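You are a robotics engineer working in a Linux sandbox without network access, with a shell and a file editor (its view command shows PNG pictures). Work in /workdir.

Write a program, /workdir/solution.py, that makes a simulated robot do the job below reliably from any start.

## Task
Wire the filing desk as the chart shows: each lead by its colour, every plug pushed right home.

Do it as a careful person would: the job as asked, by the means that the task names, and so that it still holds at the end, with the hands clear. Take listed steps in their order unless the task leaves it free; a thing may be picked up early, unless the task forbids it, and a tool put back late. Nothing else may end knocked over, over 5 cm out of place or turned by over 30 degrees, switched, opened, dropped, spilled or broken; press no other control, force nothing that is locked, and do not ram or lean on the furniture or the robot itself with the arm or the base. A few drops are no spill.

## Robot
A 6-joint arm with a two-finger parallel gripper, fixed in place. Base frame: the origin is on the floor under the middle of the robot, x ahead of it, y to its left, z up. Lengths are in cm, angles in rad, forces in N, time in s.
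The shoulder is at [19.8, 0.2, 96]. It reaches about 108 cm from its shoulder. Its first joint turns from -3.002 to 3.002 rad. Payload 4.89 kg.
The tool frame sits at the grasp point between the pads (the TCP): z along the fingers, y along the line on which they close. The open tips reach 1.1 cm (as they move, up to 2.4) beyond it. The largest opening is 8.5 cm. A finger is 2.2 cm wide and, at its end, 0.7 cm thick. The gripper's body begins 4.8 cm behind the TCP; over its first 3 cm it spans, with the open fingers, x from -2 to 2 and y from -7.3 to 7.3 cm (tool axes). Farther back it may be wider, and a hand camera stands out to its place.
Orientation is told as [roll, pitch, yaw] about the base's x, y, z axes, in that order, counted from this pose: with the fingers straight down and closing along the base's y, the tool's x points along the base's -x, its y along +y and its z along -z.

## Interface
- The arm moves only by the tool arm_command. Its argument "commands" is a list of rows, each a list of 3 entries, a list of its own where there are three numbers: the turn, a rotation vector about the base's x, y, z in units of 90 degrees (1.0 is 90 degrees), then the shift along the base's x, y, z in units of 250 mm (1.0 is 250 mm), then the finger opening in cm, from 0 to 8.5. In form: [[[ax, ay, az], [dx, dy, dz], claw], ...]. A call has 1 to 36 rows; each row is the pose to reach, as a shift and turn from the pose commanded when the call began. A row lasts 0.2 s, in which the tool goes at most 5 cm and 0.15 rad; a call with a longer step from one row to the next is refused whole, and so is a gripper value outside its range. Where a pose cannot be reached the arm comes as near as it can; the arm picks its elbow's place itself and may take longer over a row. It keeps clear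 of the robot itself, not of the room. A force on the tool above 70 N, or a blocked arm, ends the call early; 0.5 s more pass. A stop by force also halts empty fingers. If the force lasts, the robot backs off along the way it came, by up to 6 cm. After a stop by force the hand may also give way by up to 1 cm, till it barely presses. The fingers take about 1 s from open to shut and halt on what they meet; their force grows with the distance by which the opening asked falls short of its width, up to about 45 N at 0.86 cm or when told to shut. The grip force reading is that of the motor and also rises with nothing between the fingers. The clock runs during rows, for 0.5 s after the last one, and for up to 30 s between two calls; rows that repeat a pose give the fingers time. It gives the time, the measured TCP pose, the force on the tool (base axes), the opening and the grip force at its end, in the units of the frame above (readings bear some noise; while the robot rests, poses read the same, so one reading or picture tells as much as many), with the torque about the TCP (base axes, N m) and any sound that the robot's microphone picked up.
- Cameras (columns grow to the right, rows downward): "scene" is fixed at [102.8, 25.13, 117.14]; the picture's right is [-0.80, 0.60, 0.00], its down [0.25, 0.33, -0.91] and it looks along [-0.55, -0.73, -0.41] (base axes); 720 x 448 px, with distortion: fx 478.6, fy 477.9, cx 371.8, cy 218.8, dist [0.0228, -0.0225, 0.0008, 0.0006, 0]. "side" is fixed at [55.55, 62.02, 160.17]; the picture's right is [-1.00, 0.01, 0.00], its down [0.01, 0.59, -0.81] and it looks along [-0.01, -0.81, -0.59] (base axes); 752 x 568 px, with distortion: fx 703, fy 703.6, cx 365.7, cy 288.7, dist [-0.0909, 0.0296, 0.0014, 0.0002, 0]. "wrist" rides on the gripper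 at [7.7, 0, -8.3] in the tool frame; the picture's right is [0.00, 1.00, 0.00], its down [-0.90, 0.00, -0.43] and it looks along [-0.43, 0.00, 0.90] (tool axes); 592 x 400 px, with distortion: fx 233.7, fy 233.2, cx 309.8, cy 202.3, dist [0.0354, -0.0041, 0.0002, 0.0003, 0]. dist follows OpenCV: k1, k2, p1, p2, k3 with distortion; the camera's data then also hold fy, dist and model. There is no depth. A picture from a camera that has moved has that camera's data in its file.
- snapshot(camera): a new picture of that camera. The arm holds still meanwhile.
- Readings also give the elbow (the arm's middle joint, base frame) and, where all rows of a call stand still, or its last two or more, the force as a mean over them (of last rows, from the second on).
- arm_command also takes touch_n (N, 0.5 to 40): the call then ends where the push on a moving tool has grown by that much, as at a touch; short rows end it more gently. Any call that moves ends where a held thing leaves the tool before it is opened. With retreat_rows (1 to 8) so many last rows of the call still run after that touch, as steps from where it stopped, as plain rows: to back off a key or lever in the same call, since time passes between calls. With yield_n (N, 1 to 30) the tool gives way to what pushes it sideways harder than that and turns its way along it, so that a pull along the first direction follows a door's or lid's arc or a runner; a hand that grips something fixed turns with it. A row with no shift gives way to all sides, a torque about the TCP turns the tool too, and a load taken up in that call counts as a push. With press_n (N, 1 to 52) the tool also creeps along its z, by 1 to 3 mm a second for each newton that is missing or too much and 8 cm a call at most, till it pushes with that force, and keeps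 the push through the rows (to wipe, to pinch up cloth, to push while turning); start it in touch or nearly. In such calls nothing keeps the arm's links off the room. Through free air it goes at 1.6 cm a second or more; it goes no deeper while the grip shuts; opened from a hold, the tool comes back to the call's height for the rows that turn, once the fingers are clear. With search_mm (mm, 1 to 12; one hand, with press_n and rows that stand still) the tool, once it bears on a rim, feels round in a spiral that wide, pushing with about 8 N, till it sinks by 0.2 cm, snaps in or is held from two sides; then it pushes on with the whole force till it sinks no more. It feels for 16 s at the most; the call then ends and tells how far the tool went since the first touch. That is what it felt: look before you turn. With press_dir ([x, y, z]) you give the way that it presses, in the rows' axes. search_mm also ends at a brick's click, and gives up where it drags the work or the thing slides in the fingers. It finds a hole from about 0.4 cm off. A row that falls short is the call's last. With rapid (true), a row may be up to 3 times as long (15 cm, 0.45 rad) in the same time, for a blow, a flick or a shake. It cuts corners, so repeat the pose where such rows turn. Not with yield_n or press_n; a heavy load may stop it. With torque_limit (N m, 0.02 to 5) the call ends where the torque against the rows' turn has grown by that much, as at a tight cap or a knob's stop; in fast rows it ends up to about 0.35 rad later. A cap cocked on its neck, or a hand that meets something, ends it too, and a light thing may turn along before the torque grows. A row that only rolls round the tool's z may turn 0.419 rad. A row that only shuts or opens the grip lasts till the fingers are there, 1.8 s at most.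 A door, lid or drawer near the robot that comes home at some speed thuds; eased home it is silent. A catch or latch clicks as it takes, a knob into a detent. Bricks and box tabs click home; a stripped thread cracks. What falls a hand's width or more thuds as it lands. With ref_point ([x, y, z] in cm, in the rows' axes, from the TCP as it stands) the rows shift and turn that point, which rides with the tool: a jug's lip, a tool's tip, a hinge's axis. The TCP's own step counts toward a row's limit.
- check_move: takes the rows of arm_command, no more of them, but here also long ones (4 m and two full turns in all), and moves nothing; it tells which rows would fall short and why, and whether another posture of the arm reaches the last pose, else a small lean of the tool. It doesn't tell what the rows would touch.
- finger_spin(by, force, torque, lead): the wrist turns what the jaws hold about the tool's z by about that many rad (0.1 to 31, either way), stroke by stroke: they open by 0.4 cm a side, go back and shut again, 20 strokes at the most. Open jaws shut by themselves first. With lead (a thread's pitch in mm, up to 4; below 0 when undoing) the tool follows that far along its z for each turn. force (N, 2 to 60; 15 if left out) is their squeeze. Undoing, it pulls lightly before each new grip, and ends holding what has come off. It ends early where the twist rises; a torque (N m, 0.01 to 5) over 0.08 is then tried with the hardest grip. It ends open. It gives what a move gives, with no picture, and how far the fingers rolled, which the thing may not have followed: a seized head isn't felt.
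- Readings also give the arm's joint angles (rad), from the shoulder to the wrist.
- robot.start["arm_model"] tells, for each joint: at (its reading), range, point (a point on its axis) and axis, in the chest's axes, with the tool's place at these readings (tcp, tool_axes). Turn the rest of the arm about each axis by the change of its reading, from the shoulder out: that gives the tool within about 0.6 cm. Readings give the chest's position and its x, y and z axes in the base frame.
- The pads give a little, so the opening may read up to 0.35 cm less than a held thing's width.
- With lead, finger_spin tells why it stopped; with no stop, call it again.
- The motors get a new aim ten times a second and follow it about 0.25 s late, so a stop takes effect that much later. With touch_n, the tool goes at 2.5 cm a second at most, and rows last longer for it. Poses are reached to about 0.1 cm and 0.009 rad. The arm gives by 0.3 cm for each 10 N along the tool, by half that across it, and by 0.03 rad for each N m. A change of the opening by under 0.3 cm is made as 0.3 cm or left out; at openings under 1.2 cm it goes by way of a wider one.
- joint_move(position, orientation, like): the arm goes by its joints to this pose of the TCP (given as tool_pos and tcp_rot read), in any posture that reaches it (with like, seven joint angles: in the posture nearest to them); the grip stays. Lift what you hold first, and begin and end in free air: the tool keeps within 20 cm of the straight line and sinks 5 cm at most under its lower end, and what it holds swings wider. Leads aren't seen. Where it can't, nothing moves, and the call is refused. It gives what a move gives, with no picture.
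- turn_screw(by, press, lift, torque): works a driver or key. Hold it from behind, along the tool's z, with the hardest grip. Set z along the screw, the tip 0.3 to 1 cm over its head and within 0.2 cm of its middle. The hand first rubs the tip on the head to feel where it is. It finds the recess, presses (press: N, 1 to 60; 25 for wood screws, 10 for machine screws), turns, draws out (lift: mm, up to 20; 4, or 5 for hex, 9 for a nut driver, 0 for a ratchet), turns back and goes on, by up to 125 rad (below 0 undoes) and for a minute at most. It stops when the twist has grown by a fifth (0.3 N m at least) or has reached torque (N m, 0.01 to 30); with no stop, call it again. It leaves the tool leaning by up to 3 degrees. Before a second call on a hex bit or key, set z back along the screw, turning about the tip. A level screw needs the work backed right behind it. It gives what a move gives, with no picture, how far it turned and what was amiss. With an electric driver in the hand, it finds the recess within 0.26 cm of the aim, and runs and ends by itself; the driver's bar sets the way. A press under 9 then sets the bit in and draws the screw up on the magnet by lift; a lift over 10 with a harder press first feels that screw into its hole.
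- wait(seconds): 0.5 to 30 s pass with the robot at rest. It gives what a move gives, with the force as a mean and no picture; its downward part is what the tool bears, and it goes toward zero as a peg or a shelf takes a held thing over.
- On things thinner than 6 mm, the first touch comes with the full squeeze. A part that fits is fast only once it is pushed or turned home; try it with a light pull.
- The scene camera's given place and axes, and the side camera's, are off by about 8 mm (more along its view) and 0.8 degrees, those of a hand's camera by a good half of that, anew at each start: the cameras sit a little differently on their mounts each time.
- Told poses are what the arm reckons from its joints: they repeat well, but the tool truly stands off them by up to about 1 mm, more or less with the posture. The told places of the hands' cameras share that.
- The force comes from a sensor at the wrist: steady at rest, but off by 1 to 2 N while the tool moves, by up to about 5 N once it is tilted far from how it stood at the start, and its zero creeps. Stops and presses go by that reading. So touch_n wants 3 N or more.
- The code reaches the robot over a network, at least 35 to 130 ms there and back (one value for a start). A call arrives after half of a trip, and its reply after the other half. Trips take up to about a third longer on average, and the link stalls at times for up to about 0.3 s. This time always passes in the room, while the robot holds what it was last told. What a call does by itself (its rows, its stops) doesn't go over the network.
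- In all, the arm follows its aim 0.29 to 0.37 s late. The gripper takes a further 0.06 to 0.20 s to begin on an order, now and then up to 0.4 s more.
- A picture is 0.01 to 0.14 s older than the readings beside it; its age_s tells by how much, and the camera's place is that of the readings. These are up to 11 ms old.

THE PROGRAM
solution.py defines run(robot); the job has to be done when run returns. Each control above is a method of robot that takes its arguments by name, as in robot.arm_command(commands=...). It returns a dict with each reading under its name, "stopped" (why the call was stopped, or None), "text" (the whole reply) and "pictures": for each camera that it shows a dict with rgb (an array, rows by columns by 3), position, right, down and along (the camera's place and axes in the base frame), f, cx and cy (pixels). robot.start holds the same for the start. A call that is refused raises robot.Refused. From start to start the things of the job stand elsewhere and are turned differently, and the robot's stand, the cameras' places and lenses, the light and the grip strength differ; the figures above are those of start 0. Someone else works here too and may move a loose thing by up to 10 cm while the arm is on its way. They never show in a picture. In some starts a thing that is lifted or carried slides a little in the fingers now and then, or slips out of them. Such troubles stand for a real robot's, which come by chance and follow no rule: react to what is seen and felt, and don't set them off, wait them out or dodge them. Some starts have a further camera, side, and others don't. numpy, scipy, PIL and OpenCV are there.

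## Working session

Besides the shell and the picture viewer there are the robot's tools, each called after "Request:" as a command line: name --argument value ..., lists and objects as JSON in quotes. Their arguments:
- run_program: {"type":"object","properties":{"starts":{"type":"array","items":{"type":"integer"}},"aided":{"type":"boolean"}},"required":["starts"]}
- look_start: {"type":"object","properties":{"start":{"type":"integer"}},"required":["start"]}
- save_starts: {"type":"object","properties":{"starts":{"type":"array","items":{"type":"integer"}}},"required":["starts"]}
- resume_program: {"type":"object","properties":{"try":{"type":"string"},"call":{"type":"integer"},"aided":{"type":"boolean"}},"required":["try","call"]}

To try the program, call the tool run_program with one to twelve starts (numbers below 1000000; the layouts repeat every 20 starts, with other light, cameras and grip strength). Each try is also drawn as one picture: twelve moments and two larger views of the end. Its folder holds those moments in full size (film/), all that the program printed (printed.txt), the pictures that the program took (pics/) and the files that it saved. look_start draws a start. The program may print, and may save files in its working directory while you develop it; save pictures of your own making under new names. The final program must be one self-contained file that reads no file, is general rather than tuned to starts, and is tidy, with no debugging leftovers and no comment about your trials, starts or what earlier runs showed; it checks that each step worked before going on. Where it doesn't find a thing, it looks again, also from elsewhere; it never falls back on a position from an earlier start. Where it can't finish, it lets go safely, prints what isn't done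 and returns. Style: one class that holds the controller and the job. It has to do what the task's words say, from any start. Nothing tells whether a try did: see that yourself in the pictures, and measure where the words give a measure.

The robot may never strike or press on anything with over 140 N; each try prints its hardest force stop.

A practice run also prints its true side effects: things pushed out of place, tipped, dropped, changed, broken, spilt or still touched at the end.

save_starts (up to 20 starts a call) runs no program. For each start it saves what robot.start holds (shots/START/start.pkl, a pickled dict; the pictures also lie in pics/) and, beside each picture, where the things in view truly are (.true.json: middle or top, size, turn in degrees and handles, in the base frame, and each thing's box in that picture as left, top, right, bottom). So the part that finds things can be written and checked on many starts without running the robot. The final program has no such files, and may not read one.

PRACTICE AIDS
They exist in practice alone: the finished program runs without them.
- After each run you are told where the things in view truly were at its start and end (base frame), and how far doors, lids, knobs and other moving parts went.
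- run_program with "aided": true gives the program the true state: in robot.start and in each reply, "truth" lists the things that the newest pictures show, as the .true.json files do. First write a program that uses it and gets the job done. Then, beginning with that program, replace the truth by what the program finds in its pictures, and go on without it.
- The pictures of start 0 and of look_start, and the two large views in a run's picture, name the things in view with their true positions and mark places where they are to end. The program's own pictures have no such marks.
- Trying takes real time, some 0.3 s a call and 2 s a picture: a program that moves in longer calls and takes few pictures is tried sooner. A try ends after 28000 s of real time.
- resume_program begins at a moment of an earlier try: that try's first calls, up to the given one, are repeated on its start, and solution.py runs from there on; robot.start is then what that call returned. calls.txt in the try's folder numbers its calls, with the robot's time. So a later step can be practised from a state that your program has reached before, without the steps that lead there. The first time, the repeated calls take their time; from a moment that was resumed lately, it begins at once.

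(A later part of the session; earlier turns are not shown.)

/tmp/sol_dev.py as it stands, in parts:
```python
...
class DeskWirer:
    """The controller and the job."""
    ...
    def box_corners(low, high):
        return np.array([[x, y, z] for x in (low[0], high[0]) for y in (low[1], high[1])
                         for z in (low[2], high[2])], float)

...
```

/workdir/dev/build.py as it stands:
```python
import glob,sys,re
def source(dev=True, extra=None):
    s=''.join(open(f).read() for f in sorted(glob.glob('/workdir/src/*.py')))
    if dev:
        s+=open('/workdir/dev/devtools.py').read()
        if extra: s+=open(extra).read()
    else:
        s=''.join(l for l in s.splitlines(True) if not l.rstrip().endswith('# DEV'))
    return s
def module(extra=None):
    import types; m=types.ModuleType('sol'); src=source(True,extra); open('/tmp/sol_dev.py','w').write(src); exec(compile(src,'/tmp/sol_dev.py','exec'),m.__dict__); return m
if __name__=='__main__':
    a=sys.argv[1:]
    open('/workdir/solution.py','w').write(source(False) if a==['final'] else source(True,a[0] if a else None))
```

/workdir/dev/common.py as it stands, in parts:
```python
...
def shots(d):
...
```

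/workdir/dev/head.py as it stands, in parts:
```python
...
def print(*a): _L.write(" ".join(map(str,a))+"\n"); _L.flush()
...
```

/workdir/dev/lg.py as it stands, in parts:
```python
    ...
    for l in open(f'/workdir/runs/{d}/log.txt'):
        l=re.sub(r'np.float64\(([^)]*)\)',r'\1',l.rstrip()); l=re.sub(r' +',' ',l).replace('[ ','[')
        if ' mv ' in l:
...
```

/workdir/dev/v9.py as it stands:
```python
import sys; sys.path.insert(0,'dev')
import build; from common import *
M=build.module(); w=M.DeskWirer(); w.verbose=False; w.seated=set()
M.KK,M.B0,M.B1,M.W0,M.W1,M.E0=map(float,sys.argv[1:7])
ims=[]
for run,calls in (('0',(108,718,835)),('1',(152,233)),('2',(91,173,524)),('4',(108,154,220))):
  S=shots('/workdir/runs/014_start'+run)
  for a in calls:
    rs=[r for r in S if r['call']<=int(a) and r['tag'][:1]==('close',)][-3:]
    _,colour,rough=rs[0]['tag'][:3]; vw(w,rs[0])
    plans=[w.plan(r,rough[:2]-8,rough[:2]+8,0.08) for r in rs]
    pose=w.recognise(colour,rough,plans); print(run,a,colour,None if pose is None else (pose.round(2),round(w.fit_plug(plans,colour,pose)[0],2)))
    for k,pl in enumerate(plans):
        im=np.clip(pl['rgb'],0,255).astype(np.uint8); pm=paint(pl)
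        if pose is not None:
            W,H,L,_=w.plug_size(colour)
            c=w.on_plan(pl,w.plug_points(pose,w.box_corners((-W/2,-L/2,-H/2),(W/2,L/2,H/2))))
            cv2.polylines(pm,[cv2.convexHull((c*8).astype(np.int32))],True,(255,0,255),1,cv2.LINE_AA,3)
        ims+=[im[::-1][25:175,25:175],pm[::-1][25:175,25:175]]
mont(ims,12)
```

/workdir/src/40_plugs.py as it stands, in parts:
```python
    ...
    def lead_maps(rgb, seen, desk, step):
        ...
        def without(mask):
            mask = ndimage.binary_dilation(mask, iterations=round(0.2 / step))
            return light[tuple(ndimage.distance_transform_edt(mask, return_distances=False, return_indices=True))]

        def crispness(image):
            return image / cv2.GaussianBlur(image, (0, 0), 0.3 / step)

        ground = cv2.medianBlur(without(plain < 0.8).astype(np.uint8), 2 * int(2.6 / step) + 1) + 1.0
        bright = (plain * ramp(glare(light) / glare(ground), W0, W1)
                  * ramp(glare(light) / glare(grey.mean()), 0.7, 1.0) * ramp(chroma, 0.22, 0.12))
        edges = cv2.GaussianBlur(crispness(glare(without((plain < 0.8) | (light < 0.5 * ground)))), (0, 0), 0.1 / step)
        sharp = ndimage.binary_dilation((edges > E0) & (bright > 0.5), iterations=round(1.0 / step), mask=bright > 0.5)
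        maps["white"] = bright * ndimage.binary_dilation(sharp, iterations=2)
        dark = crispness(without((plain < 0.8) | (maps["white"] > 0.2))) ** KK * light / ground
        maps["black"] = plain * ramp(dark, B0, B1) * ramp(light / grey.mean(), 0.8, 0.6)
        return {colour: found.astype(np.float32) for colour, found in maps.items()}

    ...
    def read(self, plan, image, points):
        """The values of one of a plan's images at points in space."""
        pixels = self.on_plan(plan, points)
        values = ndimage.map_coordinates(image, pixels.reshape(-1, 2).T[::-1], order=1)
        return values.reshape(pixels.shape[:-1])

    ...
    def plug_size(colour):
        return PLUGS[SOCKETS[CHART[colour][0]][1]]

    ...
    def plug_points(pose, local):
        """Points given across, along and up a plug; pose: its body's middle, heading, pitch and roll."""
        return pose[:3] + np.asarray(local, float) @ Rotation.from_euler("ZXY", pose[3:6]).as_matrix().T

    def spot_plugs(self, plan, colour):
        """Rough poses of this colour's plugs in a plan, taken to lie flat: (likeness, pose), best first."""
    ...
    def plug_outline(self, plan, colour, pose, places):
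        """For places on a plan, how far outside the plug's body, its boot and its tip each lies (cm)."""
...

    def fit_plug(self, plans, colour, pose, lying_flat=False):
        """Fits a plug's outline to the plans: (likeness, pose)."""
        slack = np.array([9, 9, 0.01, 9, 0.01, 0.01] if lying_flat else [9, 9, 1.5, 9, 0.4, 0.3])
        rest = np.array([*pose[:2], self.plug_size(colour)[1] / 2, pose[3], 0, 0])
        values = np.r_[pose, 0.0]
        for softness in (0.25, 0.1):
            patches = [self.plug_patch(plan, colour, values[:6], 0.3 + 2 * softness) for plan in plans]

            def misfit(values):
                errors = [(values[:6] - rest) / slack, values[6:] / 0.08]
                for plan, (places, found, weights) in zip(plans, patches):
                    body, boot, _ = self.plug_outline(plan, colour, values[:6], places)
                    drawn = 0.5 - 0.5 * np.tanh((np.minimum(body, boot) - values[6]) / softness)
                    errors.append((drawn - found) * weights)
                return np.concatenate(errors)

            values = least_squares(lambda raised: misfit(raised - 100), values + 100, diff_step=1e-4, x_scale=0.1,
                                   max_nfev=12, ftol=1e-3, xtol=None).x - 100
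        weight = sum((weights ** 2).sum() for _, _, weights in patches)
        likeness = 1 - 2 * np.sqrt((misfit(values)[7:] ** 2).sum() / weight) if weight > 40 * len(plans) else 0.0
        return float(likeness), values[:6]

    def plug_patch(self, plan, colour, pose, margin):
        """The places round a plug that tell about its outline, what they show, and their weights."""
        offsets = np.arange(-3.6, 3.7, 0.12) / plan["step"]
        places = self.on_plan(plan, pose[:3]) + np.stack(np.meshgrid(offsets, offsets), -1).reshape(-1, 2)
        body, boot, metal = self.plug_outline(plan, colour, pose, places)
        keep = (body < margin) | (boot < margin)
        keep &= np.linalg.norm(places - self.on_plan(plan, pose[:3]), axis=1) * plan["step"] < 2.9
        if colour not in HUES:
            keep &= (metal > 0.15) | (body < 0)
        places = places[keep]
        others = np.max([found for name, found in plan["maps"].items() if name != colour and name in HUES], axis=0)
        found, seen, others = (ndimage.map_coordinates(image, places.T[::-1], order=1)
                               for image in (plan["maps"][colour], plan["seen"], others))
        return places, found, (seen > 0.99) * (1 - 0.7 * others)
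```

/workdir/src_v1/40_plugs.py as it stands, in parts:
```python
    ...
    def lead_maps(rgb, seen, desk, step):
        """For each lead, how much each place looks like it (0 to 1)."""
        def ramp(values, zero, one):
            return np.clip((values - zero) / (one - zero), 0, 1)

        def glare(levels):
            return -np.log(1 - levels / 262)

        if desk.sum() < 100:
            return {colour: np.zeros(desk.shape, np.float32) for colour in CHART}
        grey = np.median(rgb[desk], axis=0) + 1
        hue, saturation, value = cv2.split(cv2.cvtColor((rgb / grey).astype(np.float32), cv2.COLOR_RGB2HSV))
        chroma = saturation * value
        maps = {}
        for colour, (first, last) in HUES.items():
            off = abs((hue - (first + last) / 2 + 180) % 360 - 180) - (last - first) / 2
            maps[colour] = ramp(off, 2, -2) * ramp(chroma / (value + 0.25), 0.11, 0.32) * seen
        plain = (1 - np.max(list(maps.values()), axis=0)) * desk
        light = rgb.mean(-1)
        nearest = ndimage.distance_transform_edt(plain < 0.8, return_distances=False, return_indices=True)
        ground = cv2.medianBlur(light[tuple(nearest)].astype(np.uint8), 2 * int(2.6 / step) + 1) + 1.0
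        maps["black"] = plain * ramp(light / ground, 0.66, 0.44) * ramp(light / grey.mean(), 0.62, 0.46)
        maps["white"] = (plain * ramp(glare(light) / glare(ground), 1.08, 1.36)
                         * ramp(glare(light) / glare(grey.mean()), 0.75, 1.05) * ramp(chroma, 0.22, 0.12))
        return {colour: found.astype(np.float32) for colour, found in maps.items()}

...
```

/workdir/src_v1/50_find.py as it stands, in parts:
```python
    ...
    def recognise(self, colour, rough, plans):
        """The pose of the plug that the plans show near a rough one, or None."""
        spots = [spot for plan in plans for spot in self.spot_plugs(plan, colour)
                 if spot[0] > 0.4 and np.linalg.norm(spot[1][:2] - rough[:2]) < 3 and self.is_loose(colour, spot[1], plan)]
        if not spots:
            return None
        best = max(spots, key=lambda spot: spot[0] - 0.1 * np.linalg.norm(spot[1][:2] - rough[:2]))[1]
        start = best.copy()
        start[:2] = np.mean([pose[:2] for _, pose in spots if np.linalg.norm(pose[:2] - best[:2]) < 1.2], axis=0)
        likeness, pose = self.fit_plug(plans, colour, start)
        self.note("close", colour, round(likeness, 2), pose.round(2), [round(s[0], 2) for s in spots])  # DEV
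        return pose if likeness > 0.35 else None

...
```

View /workdir/view/a.jpg

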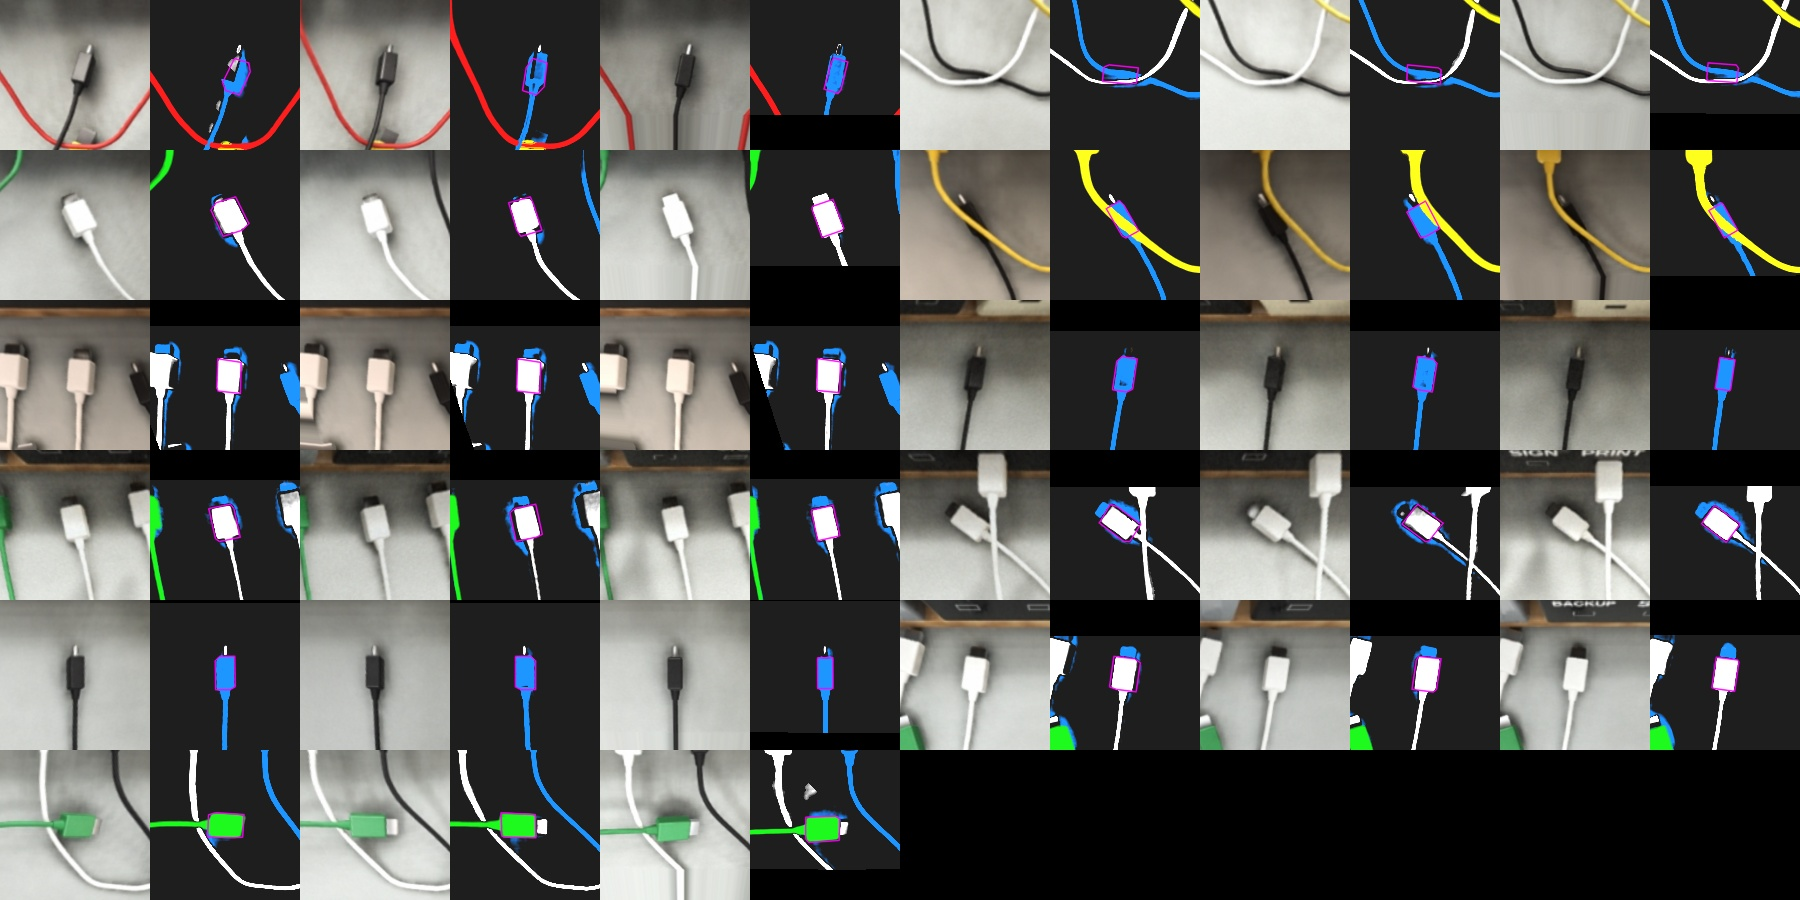

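```bash
cd /workdir; python3 - <<'E'
p='src/40_plugs.py'; s=open(p).read()
s=s.replace('''        dark = crispness(without((plain < 0.8) | (maps["white"] > 0.2))) ** KK * light / ground
''','''        things = np.maximum(maps["white"], desk - plain)
        shade = 1 - np.minimum(AO * cv2.GaussianBlur(things, (0, 0), 0.5 / step), 0.45)
        dark = crispness(without((plain < 0.8) | (maps["white"] > 0.2))) ** KK * light / (ground * shade)
''')
s=s.replace('''errors = [(values[:6] - rest) / slack, values[6:] / 0.08]''','''sunk = min(self.plug_points(values, corners)[:, 2].min(), 0)
                errors = [(values[:6] - rest) / slack, values[6:] / 0.08, [sunk / 0.02]]''')
s=s.replace('''        values = np.r_[pose, 0.0]
''','''        half = np.array(self.plug_size(colour))[[0, 2, 1]] / 2
        corners = self.box_corners(-half, half)
        values = np.r_[pose, 0.0]
''').replace("misfit(values)[7:]","misfit(values)[8:]").replace("[9, 9, 1.5, 9, 0.4, 0.3]","[9, 9, 1.0, 9, 0.25, 0.2]")
open(p,'w').write(s)
E
sed -i 's/M.E0=map(float,sys.argv\[1:7\])/M.E0,M.AO=map(float,sys.argv[1:8])/' dev/v9.py; python3 dev/v9.py 0.7 0.64 0.40 1.08 1.36 1.09 1.4
```

```text
0 108 black None
0 718 black (array([ 36.32, -14.8 ,   0.66,   1.42,  -0.  ,  -0.14]), 0.39)
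0 835 white (array([25.85, -7.49,  1.02,  0.35, -0.21,  0.13]), 0.65)
1 152 black (array([36.93, -6.67,  0.67,  0.51,  0.04,  0.05]), 0.56)
1 233 white (array([22.39, -4.95,  0.98,  0.  , -0.06,  0.47]), 0.65)
2 91 black (array([39.61, -4.29,  0.59, -0.15,  0.  , -0.  ]), 0.72)
2 173 white (array([16.84, -4.23,  0.69,  0.22,  0.  ,  0.06]), 0.65)
2 524 white (array([23.13, -3.76,  0.81,  0.93,  0.04, -0.2 ]), 0.56)
4 108 black (array([36.24, -6.48,  0.59,  0.01, -0.  , -0.  ]), 0.73)
4 154 white (array([15.51, -3.84,  0.7 , -0.14,  0.01, -0.11]), 0.65)
4 220 green (array([28.64, -7.89,  1.33, -1.55, -0.29,  0.12]), 0.81)
```

View /workdir/view/a.jpg

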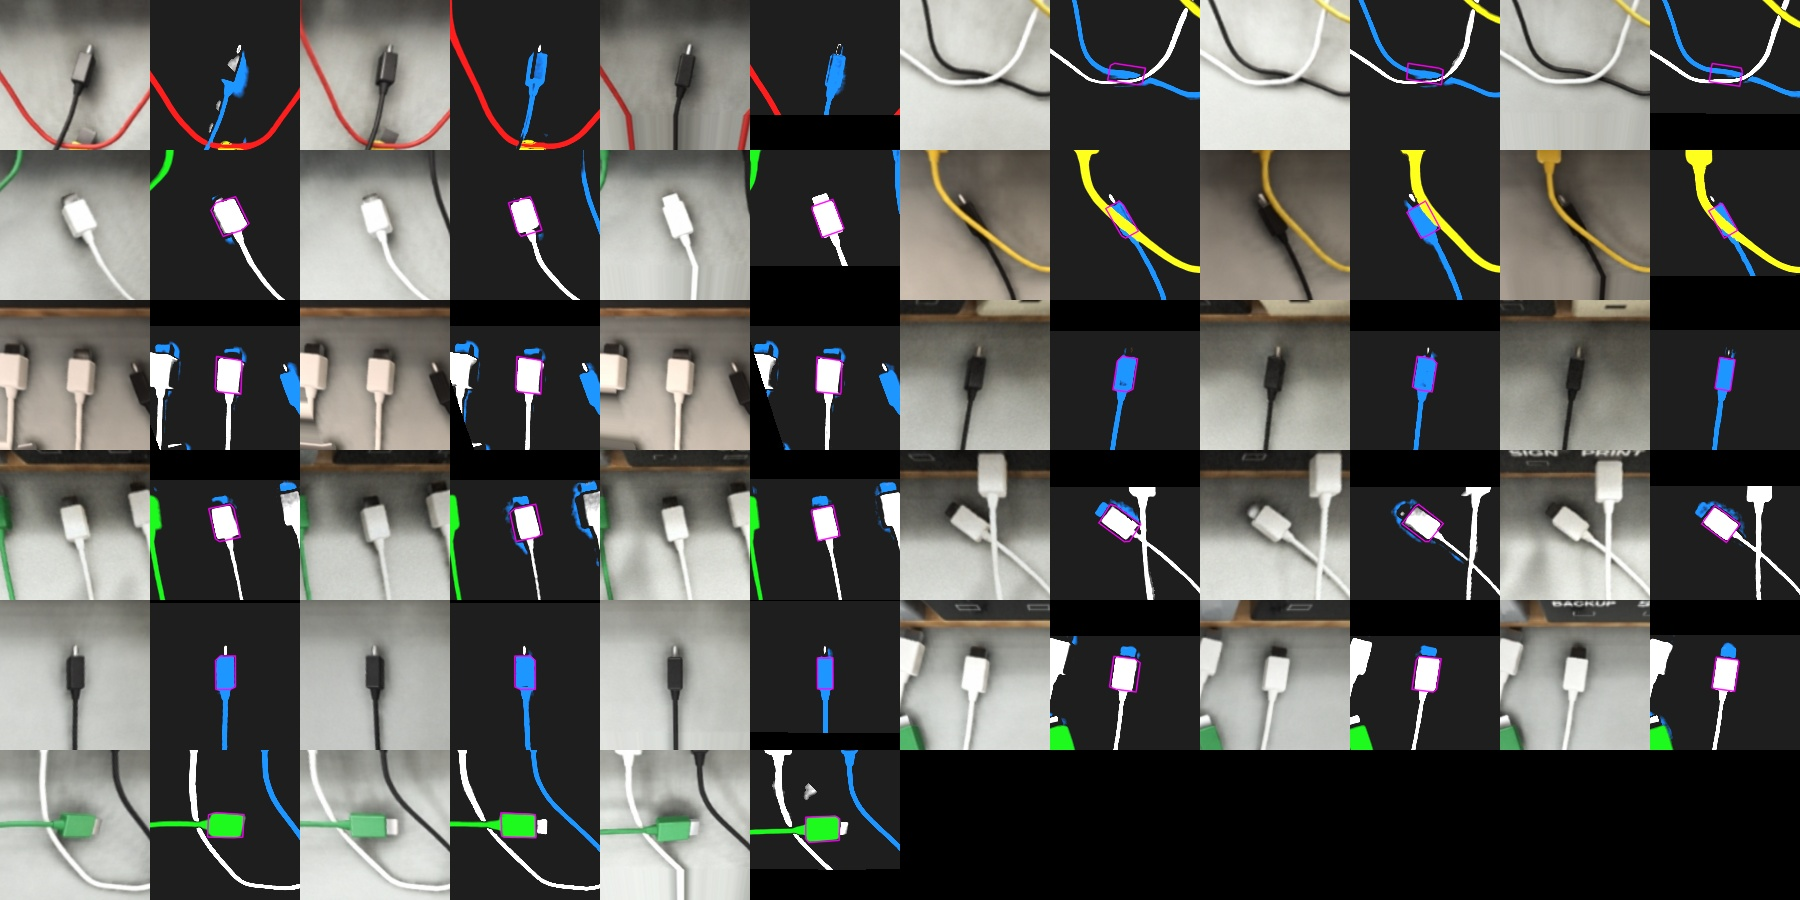

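```bash
cd /workdir; python3 - <<'E'
p='src/40_plugs.py'; s=open(p).read()
s=s.replace('W0, W1','1.08, 1.36').replace('E0','1.09').replace('AO *','1.4 *').replace('** KK','** 0.7').replace('B0, B1','0.66, 0.42')
a=s.index('    def fit_plug('); b=s.index('    def plug_patch(')
s=s[:a]+'''    def fit_plug(self, plans, colour, pose, lying_flat=False):
        """Fits a plug's outline to the plans, trusting the clearer ones more: (likeness, pose)."""
        half = np.array(self.plug_size(colour))[[0, 2, 1]] / 2
        corners = self.box_corners(-half, half)
        rest = np.array([*pose[:2], half[2], pose[3], 0, 0, 0])
        slack = np.array([9, 9, 0.01, 9, 0.01, 0.01, 0.08] if lying_flat else [9, 9, 1.0, 9, 0.25, 0.2, 0.08])
        values, trust = np.r_[pose, 0.0], np.ones(len(plans))

        def errors_in_plans(values):
            for plan, (places, found, weights) in zip(plans, patches):
                body, boot, _ = self.plug_outline(plan, colour, values[:6], places)
                yield (0.5 - 0.5 * np.tanh((np.minimum(body, boot) - values[6]) / softness) - found) * weights

        def misfit(values):
            sunk = min(self.plug_points(values, corners)[:, 2].min(), 0)
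            return np.concatenate([(values - rest) / slack, [sunk / 0.02],
                                   *(errors * share for errors, share in zip(errors_in_plans(values), trust))])

        for softness in (0.25, 0.1):
            patches = [self.plug_patch(plan, colour, values[:6], 0.3 + 2 * softness) for plan in plans]
            values = self.descend(misfit, values)
            spread = np.array([np.sqrt((np.sum(errors ** 2) + 10) / (np.sum(weights ** 2) + 20))
                               for errors, (_, _, weights) in zip(errors_in_plans(values), patches)])
            trust = (spread.min() / spread) ** 2
        return float(1 - 2 * np.sort(spread)[:2].mean()), values[:6]

    @staticmethod
    def descend(misfit, values):
        """A few damped Gauss-Newton steps towards the values with the least misfit."""
        errors = misfit(values)
        for _ in range(8):
            slopes = np.array([misfit(values + nudge) - errors for nudge in 0.005 * np.eye(len(values))]) / 0.005
            step = np.linalg.solve(slopes @ slopes.T + 10 * np.eye(len(values)), -slopes @ errors)
            for share in (1, 0.4, 0.1):
                trial = misfit(values + share * step)
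                if trial @ trial < errors @ errors:
                    values, errors = values + share * step, trial
                    break
            if abs(share * step).max() < 0.01:
                break
        return values

'''+s[b:]
s=s.replace('''        return places, found, (seen > 0.99) * (1 - 0.7 * others)''','''        shiny = (colour == "black") * (body[keep] < -0.1) * (1 - found)
        return places, found, (seen > 0.99) * (1 - 0.7 * others) * (1 - 0.5 * shiny)''')
open(p,'w').write(s)
p='src/50_find.py'; s=open(p).read()
s=s.replace("likeness > 0.35","likeness > 0.2")
open(p,'w').write(s)
E
sed -i '/^M.KK/d' dev/v9.py; time python3 dev/v9.py; cat > dev/v10.py <<'E'
import sys; sys.path.insert(0,'dev')
import build; from common import *
M=build.module(); w=M.DeskWirer(); w.verbose=False; w.seated=set()
for run in sys.argv[2:]:
  S=[r for r in shots('/workdir/runs/'+run) if r['tag'][:1]==('close',)]
  for k in range(0,len(S)-2,3):
    rs=S[k:k+3]; _,colour,rough=rs[0]['tag'][:3]; vw(w,rs[0])
    if colour not in sys.argv[1]: continue
    plans=[w.plan(r,rough[:2]-8,rough[:2]+8,0.08) for r in rs]
    pose=w.recognise(colour,rough,plans); print(run[-2:],rs[-1]['call'],colour,None if pose is None else (pose.round(2),round(w.fit_plug(plans,colour,pose)[0],2)),[round(max([s for s,p in w.spot_plugs(pl,colour) if np.linalg.norm(p[:2]-rough[:2])<2]+[0]),2) for pl in plans])
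E
python3 dev/v10.py black 014_start0 014_start2 | sed 's/np.float64//g; s/array//; s/  */ /g'
```

```text
0 108 black (array([54.69, -8.1 ,  0.56, -0.16, -0.  , -0.  ]), 0.48)
0 718 black (array([ 36.38, -15.06,   0.62,   1.44,   0.  ,  -0.14]), 0.38)
0 835 white (array([25.85, -7.49,  1.03,  0.35, -0.2 ,  0.12]), 0.6)
1 152 black (array([36.92, -6.68,  0.66,  0.52,  0.04,  0.04]), 0.54)
1 233 white (array([22.24, -4.9 ,  0.71,  0.01, -0.06,  0.11]), 0.6)
2 91 black (array([39.62, -4.25,  0.56, -0.15,  0.  ,  0.  ]), 0.65)
2 173 white (array([16.84, -4.23,  0.68,  0.22,  0.01,  0.08]), 0.65)
2 524 white (array([23.13, -3.77,  0.82,  0.93,  0.02, -0.3 ]), 0.62)
4 108 black (array([36.24, -6.48,  0.59,  0.  , -0.  ,  0.  ]), 0.64)
4 154 white (array([15.51, -3.84,  0.7 , -0.15,  0.  , -0.12]), 0.65)
4 220 green (array([28.64, -7.9 ,  1.33, -1.55, -0.27,  0.12]), 0.73)
t0 91 black (([35.78, -5.44, 0.55, -0.23, 0. , 0.01]), 0.58) [(0.98), (0.76), (0.96)]
t0 108 black (([54.69, -8.1 , 0.56, -0.16, -0. , -0. ]), 0.48) [(0.69), (0.97), (0.94)]
t0 125 black (([54.19, -8. , 0.74, -0.1 , -0.12, 0. ]), 0.54) [(0.69), (0.95), (0.98)]
t0 154 black (([35.07, -6. , 0.56, 0.59, -0. , -0.01]), 0.59) [(0.81), (1.0), (0.99)]
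t0 184 black (([55.14, -9.39, 0.69, -0.98, 0. , 0.2 ]), 0.46) [(0.88), (0.75), (0.95)]
t0 201 black (([54.05, -8.58, 0.75, -0.57, -0.14, 0. ]), 0.44) [(0.7), (0.88), (0.91)]
t0 218 black (([54.25, -8.44, 0.53, -0.43, -0.01, 0.02]), 0.42) [(0.9), (0.72), (0.91)]
t0 247 black (([54.61, -9.43, 0.85, -0.65, -0.16, -0.13]), 0.43) [(0.63), (0.8), (0.7)]
t0 264 black (([53.95, -7.8 , 0.67, -0.34, -0.07, -0. ]), 0.52) [(0.99), (0.73), (0.91)]
t0 281 black (([54.14, -8.59, 0.75, -0.42, -0.12, 0.03]), 0.48) [(0.85), (0.75), (0.92)]
t0 718 black (([ 36.38, -15.06, 0.62, 1.44, 0. , -0.14]), 0.38) [(0.61), (0.61), 0]
t0 742 black (([53.69, -8.42, 0.56, -0.55, -0. , 0.04]), 0.37) [(0.61), (0.64), (0.91)]
t0 764 black (([53.61, -8.49, 0.61, -0.56, -0.02, -0. ]), 0.41) [(0.63), (0.61), (0.9)]
t0 786 black (([ 35.97, -14.91, 0.62, 1.41, -0. , -0.16]), 0.37) [(0.59), (0.56), (0.56)]
t2 91 black (([39.62, -4.25, 0.56, -0.15, 0. , 0. ]), 0.65) [(1.0), (1.0), (1.0)]
t2 115 black (([32.23, -3.35, 0.55, 0.73, 0. , -0.04]), 0.52) [(1.0), (0.96), (0.97)]
t2 131 black (([32.24, -3.4 , 0.6 , 0.71, 0. , -0.03]), 0.56) [(0.99), (0.95), (0.95)]
t2 147 black (([32.3 , -3.4 , 0.57, 0.69, 0. , -0.03]), 0.56) [(0.99), (0.94), (0.96)]
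t2 444 black (([32.42, -3.37, 0.56, 0.78, -0. , -0.01]), 0.47) [(0.9), (0.99), (0.98)]
t2 466 black (([32.51, -3.41, 0.58, 0.78, 0. , -0.02]), 0.52) [(0.91), (0.97), (0.97)]
t2 482 black (([32.55, -3.51, 0.57, 0.79, 0.01, -0.03]), 0.53) [(0.98), (0.92), (0.94)]
t2 498 black (([32.68, -3.55, 0.56, 0.78, -0. , -0.01]), 0.53) [(0.98), (0.91), (0.96)]
real	0m11.651s
user	0m11.427s
sys	0m0.342s
```

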